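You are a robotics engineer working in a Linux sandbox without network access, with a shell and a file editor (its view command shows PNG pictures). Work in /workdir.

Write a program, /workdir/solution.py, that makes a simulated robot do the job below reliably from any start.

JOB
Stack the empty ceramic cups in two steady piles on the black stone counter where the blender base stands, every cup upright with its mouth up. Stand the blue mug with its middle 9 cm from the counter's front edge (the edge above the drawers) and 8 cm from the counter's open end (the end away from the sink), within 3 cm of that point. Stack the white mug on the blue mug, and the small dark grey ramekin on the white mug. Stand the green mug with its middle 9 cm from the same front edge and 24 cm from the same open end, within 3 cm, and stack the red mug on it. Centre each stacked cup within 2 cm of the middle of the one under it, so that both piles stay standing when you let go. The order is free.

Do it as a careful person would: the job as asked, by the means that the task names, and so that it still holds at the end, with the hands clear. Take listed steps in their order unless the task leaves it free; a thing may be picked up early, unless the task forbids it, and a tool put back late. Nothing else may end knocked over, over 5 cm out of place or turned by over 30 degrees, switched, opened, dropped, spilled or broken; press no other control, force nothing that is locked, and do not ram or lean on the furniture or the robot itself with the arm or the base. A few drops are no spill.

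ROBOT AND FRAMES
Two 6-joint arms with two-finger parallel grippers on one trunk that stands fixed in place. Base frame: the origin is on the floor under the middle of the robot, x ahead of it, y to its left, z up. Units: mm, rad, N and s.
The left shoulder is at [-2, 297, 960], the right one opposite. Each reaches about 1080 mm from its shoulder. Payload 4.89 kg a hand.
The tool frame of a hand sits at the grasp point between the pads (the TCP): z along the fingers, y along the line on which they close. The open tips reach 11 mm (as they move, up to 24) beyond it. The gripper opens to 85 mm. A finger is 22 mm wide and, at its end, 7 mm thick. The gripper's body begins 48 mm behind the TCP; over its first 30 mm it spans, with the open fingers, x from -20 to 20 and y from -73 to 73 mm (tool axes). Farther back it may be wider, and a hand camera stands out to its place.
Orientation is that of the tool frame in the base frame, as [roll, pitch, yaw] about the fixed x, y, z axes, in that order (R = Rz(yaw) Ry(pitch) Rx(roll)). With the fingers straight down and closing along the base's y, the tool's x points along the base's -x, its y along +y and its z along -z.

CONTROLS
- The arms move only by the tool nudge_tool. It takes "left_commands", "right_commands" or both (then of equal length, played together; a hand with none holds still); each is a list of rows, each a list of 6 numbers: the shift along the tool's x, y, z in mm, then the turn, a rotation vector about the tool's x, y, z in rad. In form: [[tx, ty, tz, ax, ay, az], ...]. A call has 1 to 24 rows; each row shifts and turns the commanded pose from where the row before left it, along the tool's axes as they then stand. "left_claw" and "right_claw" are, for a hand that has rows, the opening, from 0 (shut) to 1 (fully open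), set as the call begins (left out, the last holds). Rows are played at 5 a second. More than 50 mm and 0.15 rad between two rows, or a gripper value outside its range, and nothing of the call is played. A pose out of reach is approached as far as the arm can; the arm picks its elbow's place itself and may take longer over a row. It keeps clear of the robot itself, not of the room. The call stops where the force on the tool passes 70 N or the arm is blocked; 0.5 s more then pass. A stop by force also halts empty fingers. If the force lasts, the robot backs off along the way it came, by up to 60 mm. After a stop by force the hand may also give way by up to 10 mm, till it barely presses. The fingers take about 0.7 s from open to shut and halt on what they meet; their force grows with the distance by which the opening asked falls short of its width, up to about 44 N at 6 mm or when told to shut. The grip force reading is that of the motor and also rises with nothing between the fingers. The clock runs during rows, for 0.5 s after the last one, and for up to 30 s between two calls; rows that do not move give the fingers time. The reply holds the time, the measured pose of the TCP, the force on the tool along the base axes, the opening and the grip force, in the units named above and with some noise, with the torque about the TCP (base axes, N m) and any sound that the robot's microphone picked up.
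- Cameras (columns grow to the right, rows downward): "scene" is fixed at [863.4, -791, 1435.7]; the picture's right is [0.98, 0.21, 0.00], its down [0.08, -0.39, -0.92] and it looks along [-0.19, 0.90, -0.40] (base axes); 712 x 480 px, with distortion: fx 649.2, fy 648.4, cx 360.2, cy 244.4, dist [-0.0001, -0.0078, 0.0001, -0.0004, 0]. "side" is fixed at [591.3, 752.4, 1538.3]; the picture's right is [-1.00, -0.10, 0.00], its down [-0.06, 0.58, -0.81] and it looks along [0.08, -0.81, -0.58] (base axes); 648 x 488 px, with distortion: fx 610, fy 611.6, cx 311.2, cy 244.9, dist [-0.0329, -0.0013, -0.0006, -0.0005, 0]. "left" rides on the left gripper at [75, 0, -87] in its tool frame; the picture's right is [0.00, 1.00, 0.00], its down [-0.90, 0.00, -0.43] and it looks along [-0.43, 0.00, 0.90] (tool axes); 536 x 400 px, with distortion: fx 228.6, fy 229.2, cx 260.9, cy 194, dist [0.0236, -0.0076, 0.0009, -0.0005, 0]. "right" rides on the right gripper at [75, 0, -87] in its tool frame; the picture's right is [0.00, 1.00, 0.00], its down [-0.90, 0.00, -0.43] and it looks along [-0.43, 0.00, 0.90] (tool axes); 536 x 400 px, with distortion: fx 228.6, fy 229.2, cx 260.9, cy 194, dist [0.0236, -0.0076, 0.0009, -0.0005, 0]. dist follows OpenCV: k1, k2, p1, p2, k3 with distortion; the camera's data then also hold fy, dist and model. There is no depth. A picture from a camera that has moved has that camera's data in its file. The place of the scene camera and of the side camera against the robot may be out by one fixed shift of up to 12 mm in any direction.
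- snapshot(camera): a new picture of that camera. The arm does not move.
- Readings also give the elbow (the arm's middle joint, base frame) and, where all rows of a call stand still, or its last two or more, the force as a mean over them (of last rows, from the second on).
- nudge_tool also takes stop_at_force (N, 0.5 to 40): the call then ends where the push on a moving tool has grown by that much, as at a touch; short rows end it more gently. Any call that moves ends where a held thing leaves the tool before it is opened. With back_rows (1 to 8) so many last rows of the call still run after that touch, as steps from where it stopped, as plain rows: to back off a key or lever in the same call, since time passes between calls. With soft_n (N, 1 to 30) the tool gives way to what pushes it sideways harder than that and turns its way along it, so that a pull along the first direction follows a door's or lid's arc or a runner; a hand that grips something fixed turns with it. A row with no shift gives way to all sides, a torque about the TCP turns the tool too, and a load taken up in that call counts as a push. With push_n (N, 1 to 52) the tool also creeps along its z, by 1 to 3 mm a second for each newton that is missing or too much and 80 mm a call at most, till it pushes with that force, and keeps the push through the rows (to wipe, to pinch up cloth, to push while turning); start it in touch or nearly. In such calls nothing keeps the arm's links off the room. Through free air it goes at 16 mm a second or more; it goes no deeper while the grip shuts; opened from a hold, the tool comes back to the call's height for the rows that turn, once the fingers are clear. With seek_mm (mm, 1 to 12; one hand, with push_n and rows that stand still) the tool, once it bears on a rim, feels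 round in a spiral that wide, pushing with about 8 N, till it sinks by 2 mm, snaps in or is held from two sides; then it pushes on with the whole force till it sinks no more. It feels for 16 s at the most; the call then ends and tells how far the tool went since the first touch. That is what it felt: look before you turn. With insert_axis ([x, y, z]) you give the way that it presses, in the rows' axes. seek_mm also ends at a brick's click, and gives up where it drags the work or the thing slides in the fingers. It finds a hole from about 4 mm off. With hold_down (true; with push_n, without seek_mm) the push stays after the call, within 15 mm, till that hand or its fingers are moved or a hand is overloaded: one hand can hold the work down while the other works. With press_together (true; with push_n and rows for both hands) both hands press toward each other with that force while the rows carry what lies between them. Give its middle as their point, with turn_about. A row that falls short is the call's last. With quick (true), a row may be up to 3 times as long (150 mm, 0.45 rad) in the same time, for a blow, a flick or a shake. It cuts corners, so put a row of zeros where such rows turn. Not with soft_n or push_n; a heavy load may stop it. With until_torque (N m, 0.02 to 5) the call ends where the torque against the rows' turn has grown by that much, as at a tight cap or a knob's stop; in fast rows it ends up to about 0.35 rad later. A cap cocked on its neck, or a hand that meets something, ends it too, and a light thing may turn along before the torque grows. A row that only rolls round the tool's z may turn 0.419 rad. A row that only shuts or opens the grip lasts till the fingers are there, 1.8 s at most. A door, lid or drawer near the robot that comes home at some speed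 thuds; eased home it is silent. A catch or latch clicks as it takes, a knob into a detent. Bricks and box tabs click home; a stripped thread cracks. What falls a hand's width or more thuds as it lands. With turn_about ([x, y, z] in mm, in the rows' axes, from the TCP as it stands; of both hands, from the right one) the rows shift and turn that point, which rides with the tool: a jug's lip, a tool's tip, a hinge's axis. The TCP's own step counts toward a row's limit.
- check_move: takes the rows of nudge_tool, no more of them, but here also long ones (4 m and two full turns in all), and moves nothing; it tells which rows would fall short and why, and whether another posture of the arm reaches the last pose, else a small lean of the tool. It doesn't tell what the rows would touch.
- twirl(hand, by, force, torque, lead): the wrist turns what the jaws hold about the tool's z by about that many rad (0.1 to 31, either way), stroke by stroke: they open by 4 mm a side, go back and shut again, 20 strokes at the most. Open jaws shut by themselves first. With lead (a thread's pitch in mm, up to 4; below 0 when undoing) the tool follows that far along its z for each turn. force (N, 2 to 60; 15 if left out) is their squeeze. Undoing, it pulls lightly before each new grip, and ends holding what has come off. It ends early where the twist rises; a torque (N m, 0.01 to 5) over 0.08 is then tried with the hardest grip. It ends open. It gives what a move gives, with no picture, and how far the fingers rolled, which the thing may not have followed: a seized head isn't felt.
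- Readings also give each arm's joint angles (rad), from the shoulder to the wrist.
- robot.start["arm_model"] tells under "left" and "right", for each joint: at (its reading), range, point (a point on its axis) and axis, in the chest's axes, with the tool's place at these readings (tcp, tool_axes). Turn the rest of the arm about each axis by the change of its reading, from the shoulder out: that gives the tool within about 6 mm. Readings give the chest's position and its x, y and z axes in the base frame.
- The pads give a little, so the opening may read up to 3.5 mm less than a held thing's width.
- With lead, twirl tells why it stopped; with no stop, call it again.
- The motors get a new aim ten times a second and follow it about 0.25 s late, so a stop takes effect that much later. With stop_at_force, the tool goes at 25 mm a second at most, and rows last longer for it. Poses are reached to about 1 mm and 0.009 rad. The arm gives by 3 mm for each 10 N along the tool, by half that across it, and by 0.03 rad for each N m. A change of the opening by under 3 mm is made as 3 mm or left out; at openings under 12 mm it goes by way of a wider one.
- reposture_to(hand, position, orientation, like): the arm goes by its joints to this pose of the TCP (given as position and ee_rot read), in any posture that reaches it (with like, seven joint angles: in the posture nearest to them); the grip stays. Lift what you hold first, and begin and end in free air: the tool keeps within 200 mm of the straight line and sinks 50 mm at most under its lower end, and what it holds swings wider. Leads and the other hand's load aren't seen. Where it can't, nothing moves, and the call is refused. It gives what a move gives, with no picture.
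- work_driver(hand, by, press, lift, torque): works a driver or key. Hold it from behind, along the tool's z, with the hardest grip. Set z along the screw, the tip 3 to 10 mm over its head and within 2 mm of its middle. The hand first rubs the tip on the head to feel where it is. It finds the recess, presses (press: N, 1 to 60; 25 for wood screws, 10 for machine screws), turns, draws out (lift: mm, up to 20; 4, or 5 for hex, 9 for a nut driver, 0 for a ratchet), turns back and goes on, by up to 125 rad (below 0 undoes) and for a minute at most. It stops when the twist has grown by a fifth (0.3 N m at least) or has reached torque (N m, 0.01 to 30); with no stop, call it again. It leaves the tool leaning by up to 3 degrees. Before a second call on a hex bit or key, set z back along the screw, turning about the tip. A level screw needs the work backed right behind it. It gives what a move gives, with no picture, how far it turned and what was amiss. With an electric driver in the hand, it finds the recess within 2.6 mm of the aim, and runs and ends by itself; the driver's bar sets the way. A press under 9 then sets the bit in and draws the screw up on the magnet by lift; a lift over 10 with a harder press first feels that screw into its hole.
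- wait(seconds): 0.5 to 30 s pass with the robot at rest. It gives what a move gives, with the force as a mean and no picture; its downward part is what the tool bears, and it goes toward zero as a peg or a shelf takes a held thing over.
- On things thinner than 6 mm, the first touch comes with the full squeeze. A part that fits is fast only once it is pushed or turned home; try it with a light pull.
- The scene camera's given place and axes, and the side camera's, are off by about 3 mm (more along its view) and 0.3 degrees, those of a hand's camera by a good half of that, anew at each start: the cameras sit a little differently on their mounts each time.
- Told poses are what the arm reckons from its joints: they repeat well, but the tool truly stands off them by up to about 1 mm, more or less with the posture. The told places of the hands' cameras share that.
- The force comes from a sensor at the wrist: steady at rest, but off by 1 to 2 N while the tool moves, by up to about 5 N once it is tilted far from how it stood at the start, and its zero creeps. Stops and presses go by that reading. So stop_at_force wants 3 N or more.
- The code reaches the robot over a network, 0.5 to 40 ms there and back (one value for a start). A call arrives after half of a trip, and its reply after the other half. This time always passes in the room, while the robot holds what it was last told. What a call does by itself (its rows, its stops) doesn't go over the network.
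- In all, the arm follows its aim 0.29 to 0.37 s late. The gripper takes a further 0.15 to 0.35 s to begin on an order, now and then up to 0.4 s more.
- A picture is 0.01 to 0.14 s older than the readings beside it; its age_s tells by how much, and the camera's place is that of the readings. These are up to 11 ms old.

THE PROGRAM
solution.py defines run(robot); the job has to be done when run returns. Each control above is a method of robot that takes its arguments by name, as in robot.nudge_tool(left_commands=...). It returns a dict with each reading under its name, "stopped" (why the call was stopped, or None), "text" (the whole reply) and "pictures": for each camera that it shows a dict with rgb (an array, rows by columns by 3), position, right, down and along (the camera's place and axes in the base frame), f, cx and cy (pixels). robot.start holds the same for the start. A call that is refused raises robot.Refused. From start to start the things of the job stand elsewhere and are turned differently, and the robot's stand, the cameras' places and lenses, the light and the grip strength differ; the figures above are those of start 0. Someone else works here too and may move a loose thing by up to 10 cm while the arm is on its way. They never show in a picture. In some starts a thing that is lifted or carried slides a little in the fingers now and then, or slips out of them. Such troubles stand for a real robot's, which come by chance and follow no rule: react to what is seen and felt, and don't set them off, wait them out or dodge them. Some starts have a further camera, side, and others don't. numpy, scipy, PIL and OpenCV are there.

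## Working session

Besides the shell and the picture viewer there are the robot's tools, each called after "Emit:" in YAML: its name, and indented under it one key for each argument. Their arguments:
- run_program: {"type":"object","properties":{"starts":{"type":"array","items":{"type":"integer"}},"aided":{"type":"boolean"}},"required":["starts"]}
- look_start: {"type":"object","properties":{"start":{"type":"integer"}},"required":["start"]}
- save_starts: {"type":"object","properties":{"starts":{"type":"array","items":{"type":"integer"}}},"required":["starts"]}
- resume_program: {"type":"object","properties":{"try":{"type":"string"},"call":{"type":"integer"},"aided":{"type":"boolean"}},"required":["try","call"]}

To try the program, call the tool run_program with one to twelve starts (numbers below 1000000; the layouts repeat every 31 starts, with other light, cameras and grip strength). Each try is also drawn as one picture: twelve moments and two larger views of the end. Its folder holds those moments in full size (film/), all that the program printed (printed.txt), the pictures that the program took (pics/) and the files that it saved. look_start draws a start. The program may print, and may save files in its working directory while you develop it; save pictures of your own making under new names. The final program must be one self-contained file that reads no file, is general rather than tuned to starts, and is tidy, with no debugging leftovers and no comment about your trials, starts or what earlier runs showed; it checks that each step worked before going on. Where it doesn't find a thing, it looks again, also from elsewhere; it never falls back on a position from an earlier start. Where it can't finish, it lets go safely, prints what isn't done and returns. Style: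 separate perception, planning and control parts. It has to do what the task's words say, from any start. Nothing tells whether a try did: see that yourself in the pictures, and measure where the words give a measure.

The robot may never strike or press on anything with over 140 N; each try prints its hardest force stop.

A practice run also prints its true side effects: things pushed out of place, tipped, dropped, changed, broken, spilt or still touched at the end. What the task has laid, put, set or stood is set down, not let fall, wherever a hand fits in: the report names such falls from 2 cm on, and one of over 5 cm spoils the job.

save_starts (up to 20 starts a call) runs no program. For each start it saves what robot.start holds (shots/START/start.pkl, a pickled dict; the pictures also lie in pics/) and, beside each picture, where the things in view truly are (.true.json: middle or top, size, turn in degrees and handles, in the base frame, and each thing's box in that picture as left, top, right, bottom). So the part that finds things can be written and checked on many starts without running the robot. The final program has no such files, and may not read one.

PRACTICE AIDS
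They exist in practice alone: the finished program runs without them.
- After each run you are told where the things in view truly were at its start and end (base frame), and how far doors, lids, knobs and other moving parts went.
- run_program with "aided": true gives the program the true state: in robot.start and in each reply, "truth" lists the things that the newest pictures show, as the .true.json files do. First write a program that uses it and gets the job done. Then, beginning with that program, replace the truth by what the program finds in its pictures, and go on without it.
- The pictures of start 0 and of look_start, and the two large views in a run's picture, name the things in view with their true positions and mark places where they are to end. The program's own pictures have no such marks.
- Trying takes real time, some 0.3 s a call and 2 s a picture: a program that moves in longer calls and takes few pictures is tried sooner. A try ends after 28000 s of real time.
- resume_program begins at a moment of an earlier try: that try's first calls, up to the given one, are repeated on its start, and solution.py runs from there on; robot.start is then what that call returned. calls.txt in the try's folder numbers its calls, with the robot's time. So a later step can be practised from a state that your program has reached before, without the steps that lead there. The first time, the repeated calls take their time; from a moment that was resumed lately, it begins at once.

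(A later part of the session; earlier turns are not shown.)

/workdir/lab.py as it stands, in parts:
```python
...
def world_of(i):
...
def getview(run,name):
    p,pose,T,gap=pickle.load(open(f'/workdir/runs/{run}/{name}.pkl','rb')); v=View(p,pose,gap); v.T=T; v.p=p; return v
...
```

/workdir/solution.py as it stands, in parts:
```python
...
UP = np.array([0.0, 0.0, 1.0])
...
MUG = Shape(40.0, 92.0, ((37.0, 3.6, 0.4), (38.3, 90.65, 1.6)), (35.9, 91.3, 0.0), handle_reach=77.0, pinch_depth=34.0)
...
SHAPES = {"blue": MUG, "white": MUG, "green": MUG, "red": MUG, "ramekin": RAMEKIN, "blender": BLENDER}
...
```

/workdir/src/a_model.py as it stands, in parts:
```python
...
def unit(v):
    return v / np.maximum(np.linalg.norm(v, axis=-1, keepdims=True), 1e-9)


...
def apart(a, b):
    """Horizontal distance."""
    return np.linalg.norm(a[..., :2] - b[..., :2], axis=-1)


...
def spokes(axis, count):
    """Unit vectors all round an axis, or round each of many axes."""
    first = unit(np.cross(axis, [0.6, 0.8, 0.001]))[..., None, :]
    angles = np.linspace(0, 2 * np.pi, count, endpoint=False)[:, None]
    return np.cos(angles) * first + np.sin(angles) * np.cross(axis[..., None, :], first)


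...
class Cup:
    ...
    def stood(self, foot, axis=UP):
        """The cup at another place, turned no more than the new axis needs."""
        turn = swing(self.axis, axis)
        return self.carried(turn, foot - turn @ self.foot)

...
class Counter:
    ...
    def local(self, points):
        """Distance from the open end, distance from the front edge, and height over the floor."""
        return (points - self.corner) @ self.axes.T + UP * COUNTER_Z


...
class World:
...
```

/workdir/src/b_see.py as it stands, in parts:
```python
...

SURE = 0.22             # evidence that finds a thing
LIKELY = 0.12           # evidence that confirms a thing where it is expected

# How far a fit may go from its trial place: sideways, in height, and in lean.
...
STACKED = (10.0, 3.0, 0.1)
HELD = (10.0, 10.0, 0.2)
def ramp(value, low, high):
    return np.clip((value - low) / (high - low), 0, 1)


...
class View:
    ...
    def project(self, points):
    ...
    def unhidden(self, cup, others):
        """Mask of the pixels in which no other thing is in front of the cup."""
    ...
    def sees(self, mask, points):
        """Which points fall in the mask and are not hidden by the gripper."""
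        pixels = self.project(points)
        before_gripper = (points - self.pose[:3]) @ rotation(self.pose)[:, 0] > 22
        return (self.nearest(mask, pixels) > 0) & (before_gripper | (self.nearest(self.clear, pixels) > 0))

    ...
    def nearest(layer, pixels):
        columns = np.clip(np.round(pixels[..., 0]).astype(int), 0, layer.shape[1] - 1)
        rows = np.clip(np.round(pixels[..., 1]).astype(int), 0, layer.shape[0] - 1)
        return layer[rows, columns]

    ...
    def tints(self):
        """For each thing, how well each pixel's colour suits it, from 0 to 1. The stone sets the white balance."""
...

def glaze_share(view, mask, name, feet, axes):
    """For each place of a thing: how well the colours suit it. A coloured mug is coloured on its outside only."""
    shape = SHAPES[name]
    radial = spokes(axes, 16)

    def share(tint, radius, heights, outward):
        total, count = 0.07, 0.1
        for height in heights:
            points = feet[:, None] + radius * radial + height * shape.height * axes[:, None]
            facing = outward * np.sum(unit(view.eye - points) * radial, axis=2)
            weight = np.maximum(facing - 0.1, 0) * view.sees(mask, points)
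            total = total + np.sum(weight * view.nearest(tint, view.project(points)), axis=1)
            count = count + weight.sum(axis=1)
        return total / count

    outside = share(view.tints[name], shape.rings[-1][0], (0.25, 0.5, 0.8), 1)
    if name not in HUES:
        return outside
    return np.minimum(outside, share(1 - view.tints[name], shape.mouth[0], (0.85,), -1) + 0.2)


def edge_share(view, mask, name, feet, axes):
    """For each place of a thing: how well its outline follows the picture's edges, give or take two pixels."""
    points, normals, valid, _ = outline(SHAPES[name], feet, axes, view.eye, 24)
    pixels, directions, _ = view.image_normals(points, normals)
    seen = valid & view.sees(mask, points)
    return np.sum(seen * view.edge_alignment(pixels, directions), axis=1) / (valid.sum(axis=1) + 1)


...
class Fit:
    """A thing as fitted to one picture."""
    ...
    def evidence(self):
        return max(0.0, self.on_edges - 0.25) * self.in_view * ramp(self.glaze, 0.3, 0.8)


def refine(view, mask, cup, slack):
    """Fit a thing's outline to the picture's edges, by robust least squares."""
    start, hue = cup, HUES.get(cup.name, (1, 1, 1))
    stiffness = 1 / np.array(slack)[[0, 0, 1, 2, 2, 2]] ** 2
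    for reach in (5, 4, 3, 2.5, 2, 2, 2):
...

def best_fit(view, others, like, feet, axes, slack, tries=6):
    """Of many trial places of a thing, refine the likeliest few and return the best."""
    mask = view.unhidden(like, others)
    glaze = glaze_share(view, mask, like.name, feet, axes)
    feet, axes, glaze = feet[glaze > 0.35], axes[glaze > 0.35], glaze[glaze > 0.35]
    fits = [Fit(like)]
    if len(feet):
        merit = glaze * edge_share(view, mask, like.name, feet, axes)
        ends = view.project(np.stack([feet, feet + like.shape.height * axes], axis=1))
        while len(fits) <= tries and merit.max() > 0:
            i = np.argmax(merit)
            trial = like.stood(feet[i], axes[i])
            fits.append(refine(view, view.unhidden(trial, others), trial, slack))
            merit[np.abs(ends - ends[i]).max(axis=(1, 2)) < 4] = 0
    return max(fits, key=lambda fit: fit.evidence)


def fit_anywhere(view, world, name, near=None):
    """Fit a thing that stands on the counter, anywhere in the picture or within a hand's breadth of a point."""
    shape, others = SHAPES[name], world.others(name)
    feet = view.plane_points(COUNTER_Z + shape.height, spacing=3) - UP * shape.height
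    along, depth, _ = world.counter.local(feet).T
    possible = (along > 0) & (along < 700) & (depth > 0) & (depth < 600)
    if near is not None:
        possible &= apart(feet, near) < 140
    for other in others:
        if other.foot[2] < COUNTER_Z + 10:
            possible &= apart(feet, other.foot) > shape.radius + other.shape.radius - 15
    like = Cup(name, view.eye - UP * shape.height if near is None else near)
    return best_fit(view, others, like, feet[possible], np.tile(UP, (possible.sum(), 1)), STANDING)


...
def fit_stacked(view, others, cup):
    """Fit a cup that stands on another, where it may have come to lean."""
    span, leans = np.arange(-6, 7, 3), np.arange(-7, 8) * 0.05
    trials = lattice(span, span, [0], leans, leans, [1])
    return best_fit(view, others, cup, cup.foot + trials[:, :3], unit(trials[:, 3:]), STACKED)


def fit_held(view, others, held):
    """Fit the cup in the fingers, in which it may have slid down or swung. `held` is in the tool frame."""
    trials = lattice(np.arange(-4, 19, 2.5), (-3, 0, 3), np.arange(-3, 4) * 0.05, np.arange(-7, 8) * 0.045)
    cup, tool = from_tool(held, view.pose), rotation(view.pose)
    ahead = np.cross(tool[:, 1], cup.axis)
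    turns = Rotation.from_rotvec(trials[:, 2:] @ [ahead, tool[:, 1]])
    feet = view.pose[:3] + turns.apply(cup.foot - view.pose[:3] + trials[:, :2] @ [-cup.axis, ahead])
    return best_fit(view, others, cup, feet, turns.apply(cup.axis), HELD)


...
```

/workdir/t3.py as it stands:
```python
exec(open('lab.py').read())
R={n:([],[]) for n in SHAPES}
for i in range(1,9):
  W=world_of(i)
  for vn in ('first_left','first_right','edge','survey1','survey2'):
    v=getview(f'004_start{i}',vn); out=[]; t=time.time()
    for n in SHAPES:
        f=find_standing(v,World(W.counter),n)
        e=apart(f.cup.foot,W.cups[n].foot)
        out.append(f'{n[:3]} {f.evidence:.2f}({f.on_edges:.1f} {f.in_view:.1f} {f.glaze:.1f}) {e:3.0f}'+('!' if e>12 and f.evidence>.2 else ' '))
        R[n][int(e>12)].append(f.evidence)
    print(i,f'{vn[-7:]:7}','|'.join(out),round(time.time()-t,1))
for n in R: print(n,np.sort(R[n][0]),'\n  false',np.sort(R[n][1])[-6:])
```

```bash
cd /workdir; python - <<'E'
s=open('/workdir/src/b_see.py').read()
def rep(a,b,n=1):
    global s
    assert s.count(a)==n,(a,s.count(a)); s=s.replace(a,b)
a=s.index('def glaze_share');b=s.index('def edge_share')
s=s[:a]+'''def glaze_share(view, mask, name, feet, axes):
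    """For each place of a thing: how much of its outer wall, as far as that is seen, has its colour."""
    shape, radial = SHAPES[name], spokes(axes, 16)
    total, count = 0.07, 0.1
    for height in np.array([0.25, 0.5, 0.8]) * shape.height:
        points = feet[:, None] + shape.rings[-1][0] * radial + height * axes[:, None]
        facing = np.sum(unit(view.eye - points) * radial, axis=2)
        weight = np.maximum(facing - 0.1, 0) * view.sees(mask, points)
        total = total + np.sum(weight * view.nearest(view.tints[name], view.project(points)), axis=1)
        count = count + weight.sum(axis=1)
    return total / count


'''+s[b:]
rep('''SURE = 0.22             # evidence that finds a thing
LIKELY = 0.12           # evidence that confirms a thing where it is expected
''','''SURE = 0.22             # evidence that finds a thing where none was expected
''')
rep('''        return max(0.0, self.on_edges - 0.25) * self.in_view * ramp(self.glaze, 0.3, 0.8)
''','''        return max(0.0, self.on_edges - 0.25) * self.in_view * ramp(self.glaze, 0.3, 0.8)

    @property
    def confirms(self):
        """Whether it is good enough for a thing that was expected there."""
        return self.on_edges > (0.58 if self.cup.shape is MUG else 0.48) and self.in_view > 0.2 and self.glaze > 0.5
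''')
a=s.index('def best_fit');b=s.index('def fit_anywhere')
s=s[:a]+'''def best_fit(view, others, like, feet, axes, slack, tries=6):
    """Of many trial places of a thing, refine the likeliest few, and then places close round the best."""
    def fitted(foot, axis):
        trial = like.stood(foot, unit(axis))
        return refine(view, view.unhidden(trial, others), trial, slack)

    mask = view.unhidden(like, others)
    glaze = glaze_share(view, mask, like.name, feet, axes)
    feet, axes, glaze = feet[glaze > 0.35], axes[glaze > 0.35], glaze[glaze > 0.35]
    best = Fit(like)
    if not len(feet):
        return best
    merit = glaze * edge_share(view, mask, like.name, feet, axes)
    ends = view.project(np.stack([feet, feet + like.shape.height * axes], axis=1))
    for _ in range(tries):
        i = np.argmax(merit)
        best = max(best, fitted(feet[i], axes[i]), key=lambda fit: fit.evidence)
        merit[np.abs(ends - ends[i]).max(axis=(1, 2)) < 4] = -1
    for nudge in np.random.default_rng(0).normal(size=(tries, 5)) * 0.15 * np.array(slack)[[0, 0, 1, 2, 2]]:
        axis = best.cup.axis + np.r_[nudge[3:], 0]
        best = max(best, fitted(best.cup.rim + nudge[:3] - like.shape.height * axis, axis), key=lambda fit: fit.evidence)
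    return best


'''+s[b:]
rep("unit(trials[:, 3:]), STACKED)","unit(trials[:, 3:]), STACKED, tries=10)")
rep('''    return best_fit(view, others, cup, feet, turns.apply(cup.axis), HELD)
''','''    slid = best_fit(view, others, cup, feet, turns.apply(cup.axis), HELD, tries=15)
    stayed = refine(view, view.frame, cup, HELD)
    return slid if slid.evidence > 1.08 * stayed.evidence else stayed
''')
open('/workdir/src/b_see.py','w').write(s)
E
sed -i 's/find_standing/fit_anywhere/' t3.py; python t3.py | tail -12 & python t6.py 1 2 3 4 5 6 | sed 's/  */ /g' > r.txt; wait; grep -A4 -E "^[23] (red|ramekin|green)" r.txt; grep free r.txt | grep low
```

```text
blender [0.16 0.17 0.17 0.18 0.19 0.2  0.21 0.21 0.23 0.24 0.25 0.26 0.26 0.26 0.27 0.27 0.28 0.28 0.28 0.3  0.31 0.33 0.34 0.34 0.34 0.35 0.35 0.35 0.36 0.36 0.38] 
  false [0.01 0.02 0.02 0.03 0.03 0.2 ]
white [0.15 0.19 0.52 0.53 0.54 0.55 0.58 0.58 0.59 0.64 0.64 0.66 0.66 0.67 0.67 0.67 0.67 0.68 0.68 0.69 0.69 0.7  0.71 0.71 0.72 0.72] 
  false [0.1  0.1  0.1  0.11 0.11 0.12]
blue [0.21 0.33 0.36 0.39 0.41 0.43 0.44 0.47 0.48 0.48 0.49 0.5  0.5  0.51 0.51 0.51 0.52 0.52 0.52 0.53 0.53 0.53 0.54 0.54 0.55 0.56 0.57 0.61 0.61 0.64 0.64 0.65] 
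  false [0.04 0.04 0.04 0.04 0.05 0.05]
green [0.09 0.09 0.11 0.14 0.19 0.2  0.2  0.29 0.34 0.35 0.39 0.4  0.4  0.42 0.46 0.47 0.49 0.52 0.53 0.58 0.61 0.61] 
  false [0.07 0.08 0.09 0.09 0.1  0.1 ]
red [0.09 0.12 0.13 0.14 0.15 0.17 0.17 0.19 0.21 0.33 0.34 0.42 0.45 0.46 0.52 0.55 0.56 0.57 0.58 0.59 0.59 0.62 0.63 0.64] 
  false [0.09 0.1  0.1  0.1  0.12 0.12]
ramekin [0.13 0.28 0.4  0.42 0.43 0.44 0.45 0.47 0.47 0.51] 
  false [0.23 0.23 0.25 0.25 0.29 0.3 ]
2 green hover 0.62(0.87 1.0 1.0) [ 2.11 -1.4 0.45 0.23 0. ]
 lift 0.34(0.89 0.5 1.0) [ 2.02 -1.6 0.26 0.87 1. ] slid [-3. -2.91 0.86]
 over 0.37(0.94 0.5 1.0) [ 2.08 -1.93 -0.13 0.91 0. ] slid [-0.21 0.58 -0.03]
 down 0.36(0.93 0.5 1.0) [ 2.19 -1.62 -0.16 0.55 0. ] slid [-0.28 -0.03 0.05]
 free 0.64(0.92 1.0 1.0) [ 2.19 -1.93 0.21 0.17 0. ] 2.0
2 red hover 0.66(0.91 1.0 1.0) [ 2.32 -1.78 0.81 0.18 0. ]
 lift 0.36(0.90 0.6 1.0) [ 2.5 -1.4 0.55 1.39 1. ] slid [-0.66 -0.96 1.97]
 over 0.35(0.89 0.5 1.0) [ 2.43 -0.91 0.68 1.3 1. ] slid [ 0.34 -0.05 -0.33] low 0.33(0.85 0.6 1.0) off [-1.71 -1.22 20.96]
 down 0.33(0.85 0.6 1.0) [ 2.92 -0.54 0.25 1.04 0. ] slid [-0.39 -0.05 0.2 ] low 0.26(0.95 0.4 1.0) off [-1.37 -0.83 -2. ]
 free 0.65(0.90 1.0 1.0) [ 2.97 -1.51 1.35 1.98 2. ] low 0.25(0.95 0.4 1.0) off [-0.63 -1.05 -1.83] 2.7
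2 ramekin hover 0.54(0.79 1.0 0.9) [-2.87 -1.12 3.19 0.18 0. ]
 lift 0.25(0.70 0.6 1.0) [-3.77 -0.33 3.31 3.97 3. ] slid [0.02 3.94 2.19]
 over 0.25(0.70 0.6 1.0) [-2.9 -0.01 3.39 3.98 3. ] slid [-0.15 0.42 0.69] low 0.35(0.91 0.5 1.0) off [-0.84 2. 22.31]
 down 0.26(0.71 0.6 1.0) [-2.96 -0.45 3.17 2.98 2. ] slid [-0.19 -0.35 -0.78] low 0.24(0.92 0.4 1.0) off [-0.82 1.9 1.92]
 free 0.54(0.79 1.0 1.0) [-1.87 -0.45 3.31 1.36 1. ] low 0.21(0.96 0.3 1.0) off [-0.32 0.28 1.38] 2.6
--
3 green hover 0.64(0.89 1.0 1.0) [-0.67 1.13 0.35 0.19 0. ]
 lift 0.34(0.85 0.6 1.0) [-1.69 0.95 -0.38 0.74 0. ] slid [-1.79 1.68 2.48]
 over 0.24(0.73 0.6 0.7) [ 1.88 -5.25 0.16 0.81 0. ] slid [ 1.43 1.77 -0.81]
 down 0.22(0.72 0.6 0.7) [ 1.38 -4.62 0.04 0.82 0. ] slid [-0.74 0.29 -0.16]
 free 0.57(0.82 1.0 0.9) [ 1.93 -5. 0.58 0.28 0. ] 1.9
3 red hover 0.62(0.87 1.0 1.0) [0.75 1.58 0.13 0.09 0. ]
 lift 0.37(0.88 0.6 1.0) [-0.53 0.94 0.6 1.46 1. ] slid [ 1.15 -1.53 1.12]
 over 0.36(0.86 0.6 1.0) [-0.2 1.47 1.44 1.31 1. ] slid [-0.35 -0.17 -0.19] low 0.29(0.84 0.5 1.0) off [ 0.59 -3.34 21.17]
 down 0.38(0.88 0.6 1.0) [-0.2 1.01 0.56 0.77 1. ] slid [0.58 0.11 0.17] low 0.25(0.96 0.3 1.0) off [ 0.2 -1.18 -1.6 ]
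 free 0.64(0.89 1.0 1.0) [0.35 1.28 1.92 2.6 2. ] low 0.11(0.95 0.2 1.0) off [-0.59 -1.73 -2.75] 2.7
3 ramekin hover 0.54(0.79 1.0 1.0) [-2.25 -0.33 0.6 0.08 0. ]
 lift 0.28(0.74 0.6 1.0) [-3.39 0.11 1.76 5.22 4. ] slid [0.17 4.77 5.3 ]
 over 0.25(0.68 0.6 1.0) [-3.04 0.79 1.41 5.01 4. ] slid [-0.42 0.04 0.28] low 0.35(0.89 0.5 1.0) off [ 1.15 4.2 21.56]
 down 0.24(0.67 0.6 1.0) [ 0.34 -0.33 -6.32 5.3 3. ] slid [-0.01 -1.85 6.25] low 0.18(0.75 0.4 1.0) off [ 3.98 1.57 -5.14]
 free 0.51(0.76 1.0 0.9) [-2.04 0.48 1.32 1.18 1. ] low 0.23(0.96 0.3 1.0) off [ 2.9 2.26 -0.95] 2.7
 free 0.65(0.96 0.9 0.9) [3.65 1.07 1.53 5.84 6. ] low 0.22(0.87 0.3 0.9) off [ 3.31 2.07 -2.57] 2.3
 free 0.65(0.90 1.0 1.0) [4.22 0.9 3.17 7.08 7. ] low 0.25(0.97 0.4 1.0) off [ 2.21 -3.44 -2.27] 2.6
 free 0.53(0.80 1.0 0.8) [-0.73 -0.91 3.36 6.71 6. ] low 0.29(0.88 0.5 1.0) off [9.31 7.28 3.79] 2.7
 free 0.64(0.95 0.9 0.9) [ 3.11 -1.01 -0.67 2.04 1. ] low 0.11(0.60 0.3 0.9) off [ 0.23 -1.32 -2.22] 2.6
 free 0.65(0.90 1.0 1.0) [ 2.97 -1.51 1.35 1.98 2. ] low 0.25(0.95 0.4 1.0) off [-0.63 -1.05 -1.83] 2.7
 free 0.54(0.79 1.0 1.0) [-1.87 -0.45 3.31 1.36 1. ] low 0.21(0.96 0.3 1.0) off [-0.32 0.28 1.38] 2.6
 free 0.63(0.94 0.9 1.0) [-0.53 0.24 0.55 1.12 1. ] low 0.21(0.90 0.3 1.0) off [-0.15 -0.62 -2.22] 2.7
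 free 0.64(0.89 1.0 1.0) [0.35 1.28 1.92 2.6 2. ] low 0.11(0.95 0.2 1.0) off [-0.59 -1.73 -2.75] 2.7
 free 0.51(0.76 1.0 0.9) [-2.04 0.48 1.32 1.18 1. ] low 0.23(0.96 0.3 1.0) off [ 2.9 2.26 -0.95] 2.7
 free 0.63(0.94 0.9 0.9) [ 0.07 0.14 -0.9 2.22 2. ] low 0.13(0.67 0.3 0.9) off [-0.11 -0.91 -3.76] 2.8
 free 0.65(0.90 1.0 1.0) [-2.43 -0.42 10.91 21.37 21. ] low 0.22(0.91 0.3 1.0) off [ 4.56 -12.04 2.67] 3.0
 free 0.50(0.75 1.0 0.9) [-2.72 0.04 0. 4.39 3. ] low 0.24(0.96 0.3 1.0) off [ 2.45 -3.4 1.64] 3.1
 free 0.58(0.88 0.9 1.0) [ 1.07 0.33 -1.47 1.07 1. ] low 0.16(0.76 0.3 0.9) off [ 0.15 -0.58 -3.32] 2.7
 free 0.65(0.90 1.0 1.0) [ 1.37 0.9 -0.37 0.91 1. ] low 0.12(0.85 0.2 1.0) off [-0.17 -0.66 -2.73] 3.2
 free 0.43(0.68 1.0 1.0) [ 1.43 0.16 -1.76 1.14 1. ] low 0.21(0.93 0.3 1.0) off [ 0.61 2.01 -2. ] 2.9
 free 0.64(0.94 0.9 1.0) [-0.1 0.04 0.73 3.45 3. ] low 0.08(0.52 0.3 0.9) off [-0.32 -2.17 -2.26] 3.1
 free 0.64(0.89 1.0 1.0) [0.17 0.56 0.05 1.18 1. ] low 0.25(0.93 0.4 1.0) off [ 0.16 -1.02 -2.29] 3.0
 free 0.61(0.86 1.0 1.0) [ 1.01 -1.82 1.85 4.5 3. ] low 0.22(0.97 0.3 1.0) off [-0.54 -4.7 2.38] 2.8
```

```bash
cd /workdir; cat > t9.py <<'E'
exec(open('lab.py').read())
for i in range(1,9):
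  W=world_of(i)
  for vn in ('first_left','first_right','edge','survey1','survey2','ramekin_hover','blue_hover','red_hover','green_over'):
    v=getview(f'004_start{i}',vn)
    M=World(W.counter,{n:c for n,c in W.cups.items() if n!='ramekin'})
    f=fit_anywhere(v,M,'ramekin'); e=apart(f.cup.foot,W.cups['ramekin'].foot)
    if f.evidence>.13:
        L=np.log(v.image.mean(2)+6); hp=np.abs(L-cv2.GaussianBlur(L,(0,0),2.0))
        P=np.vstack([f.cup.rim+r*spokes(UP,24) for r in (8,16,24)]); r=v.nearest(hp,v.project(P))
        P2=np.vstack([f.cup.foot+r*spokes(UP,48) for r in (75,90)]); r2=v.nearest(hp,v.project(P2))
        print(i,f'{vn:14} {f.evidence:.2f} ({f.on_edges:.2f} {f.in_view:.1f} {f.glaze:.1f}) err {e:4.0f} dist {np.linalg.norm(v.eye-f.cup.rim):4.0f} rough {np.median(r):.3f} {np.median(r2):.3f}', W.counter.local(f.cup.foot)[:2].round(), '!' if e>12 else '')
E
python t9.py
```

```text
1 first_left     0.28 (0.89 0.4 1.0) err    1 dist  597 rough 0.037 0.066 [ 73. 473.] 
1 survey1        0.14 (0.39 1.0 1.0) err  622 dist  423 rough 0.022 0.062 [553.  77.] !
1 survey2        0.47 (0.72 1.0 1.0) err    2 dist  345 rough 0.045 0.060 [ 74. 471.] 
1 ramekin_hover  0.53 (0.78 1.0 1.0) err    1 dist  174 rough 0.037 0.049 [ 73. 471.] 
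2 survey2        0.43 (0.68 1.0 1.0) err    2 dist  353 rough 0.027 0.086 [ 75. 494.] 
2 ramekin_hover  0.53 (0.78 1.0 0.9) err    3 dist  171 rough 0.028 0.073 [ 75. 491.] 
3 survey2        0.47 (0.72 1.0 1.0) err    1 dist  339 rough 0.044 0.065 [ 59. 476.] 
3 ramekin_hover  0.55 (0.80 1.0 1.0) err    2 dist  172 rough 0.038 0.056 [ 58. 474.] 
4 survey1        0.13 (0.45 0.6 1.0) err    2 dist  650 rough 0.052 0.093 [ 71. 541.] 
4 survey2        0.45 (0.70 1.0 1.0) err    3 dist  379 rough 0.021 0.056 [ 70. 541.] 
4 ramekin_hover  0.42 (0.67 1.0 1.0) err    3 dist  175 rough 0.029 0.041 [ 70. 540.] 
5 first_left     0.13 (0.50 0.5 1.0) err    3 dist  627 rough 0.059 0.059 [ 65. 492.] 
5 survey2        0.40 (0.65 1.0 1.0) err    3 dist  353 rough 0.029 0.058 [ 69. 491.] 
5 ramekin_hover  0.47 (0.72 1.0 0.9) err    1 dist  175 rough 0.023 0.049 [ 67. 490.] 
6 survey1        0.16 (0.50 0.6 1.0) err    2 dist  662 rough 0.073 0.081 [ 52. 548.] 
6 survey2        0.42 (0.67 1.0 1.0) err    3 dist  376 rough 0.025 0.067 [ 54. 548.] 
6 ramekin_hover  0.41 (0.66 1.0 1.0) err    2 dist  174 rough 0.015 0.044 [ 53. 550.] 
7 survey2        0.44 (0.69 1.0 1.0) err    4 dist  359 rough 0.041 0.070 [ 92. 487.] 
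7 ramekin_hover  0.48 (0.73 1.0 0.9) err    3 dist  172 rough 0.026 0.044 [ 89. 485.] 
8 survey2        0.51 (0.76 1.0 1.0) err    1 dist  366 rough 0.033 0.067 [ 93. 497.] 
8 ramekin_hover  0.53 (0.78 1.0 0.9) err    1 dist  172 rough 0.034 0.047 [ 92. 496.] 
```

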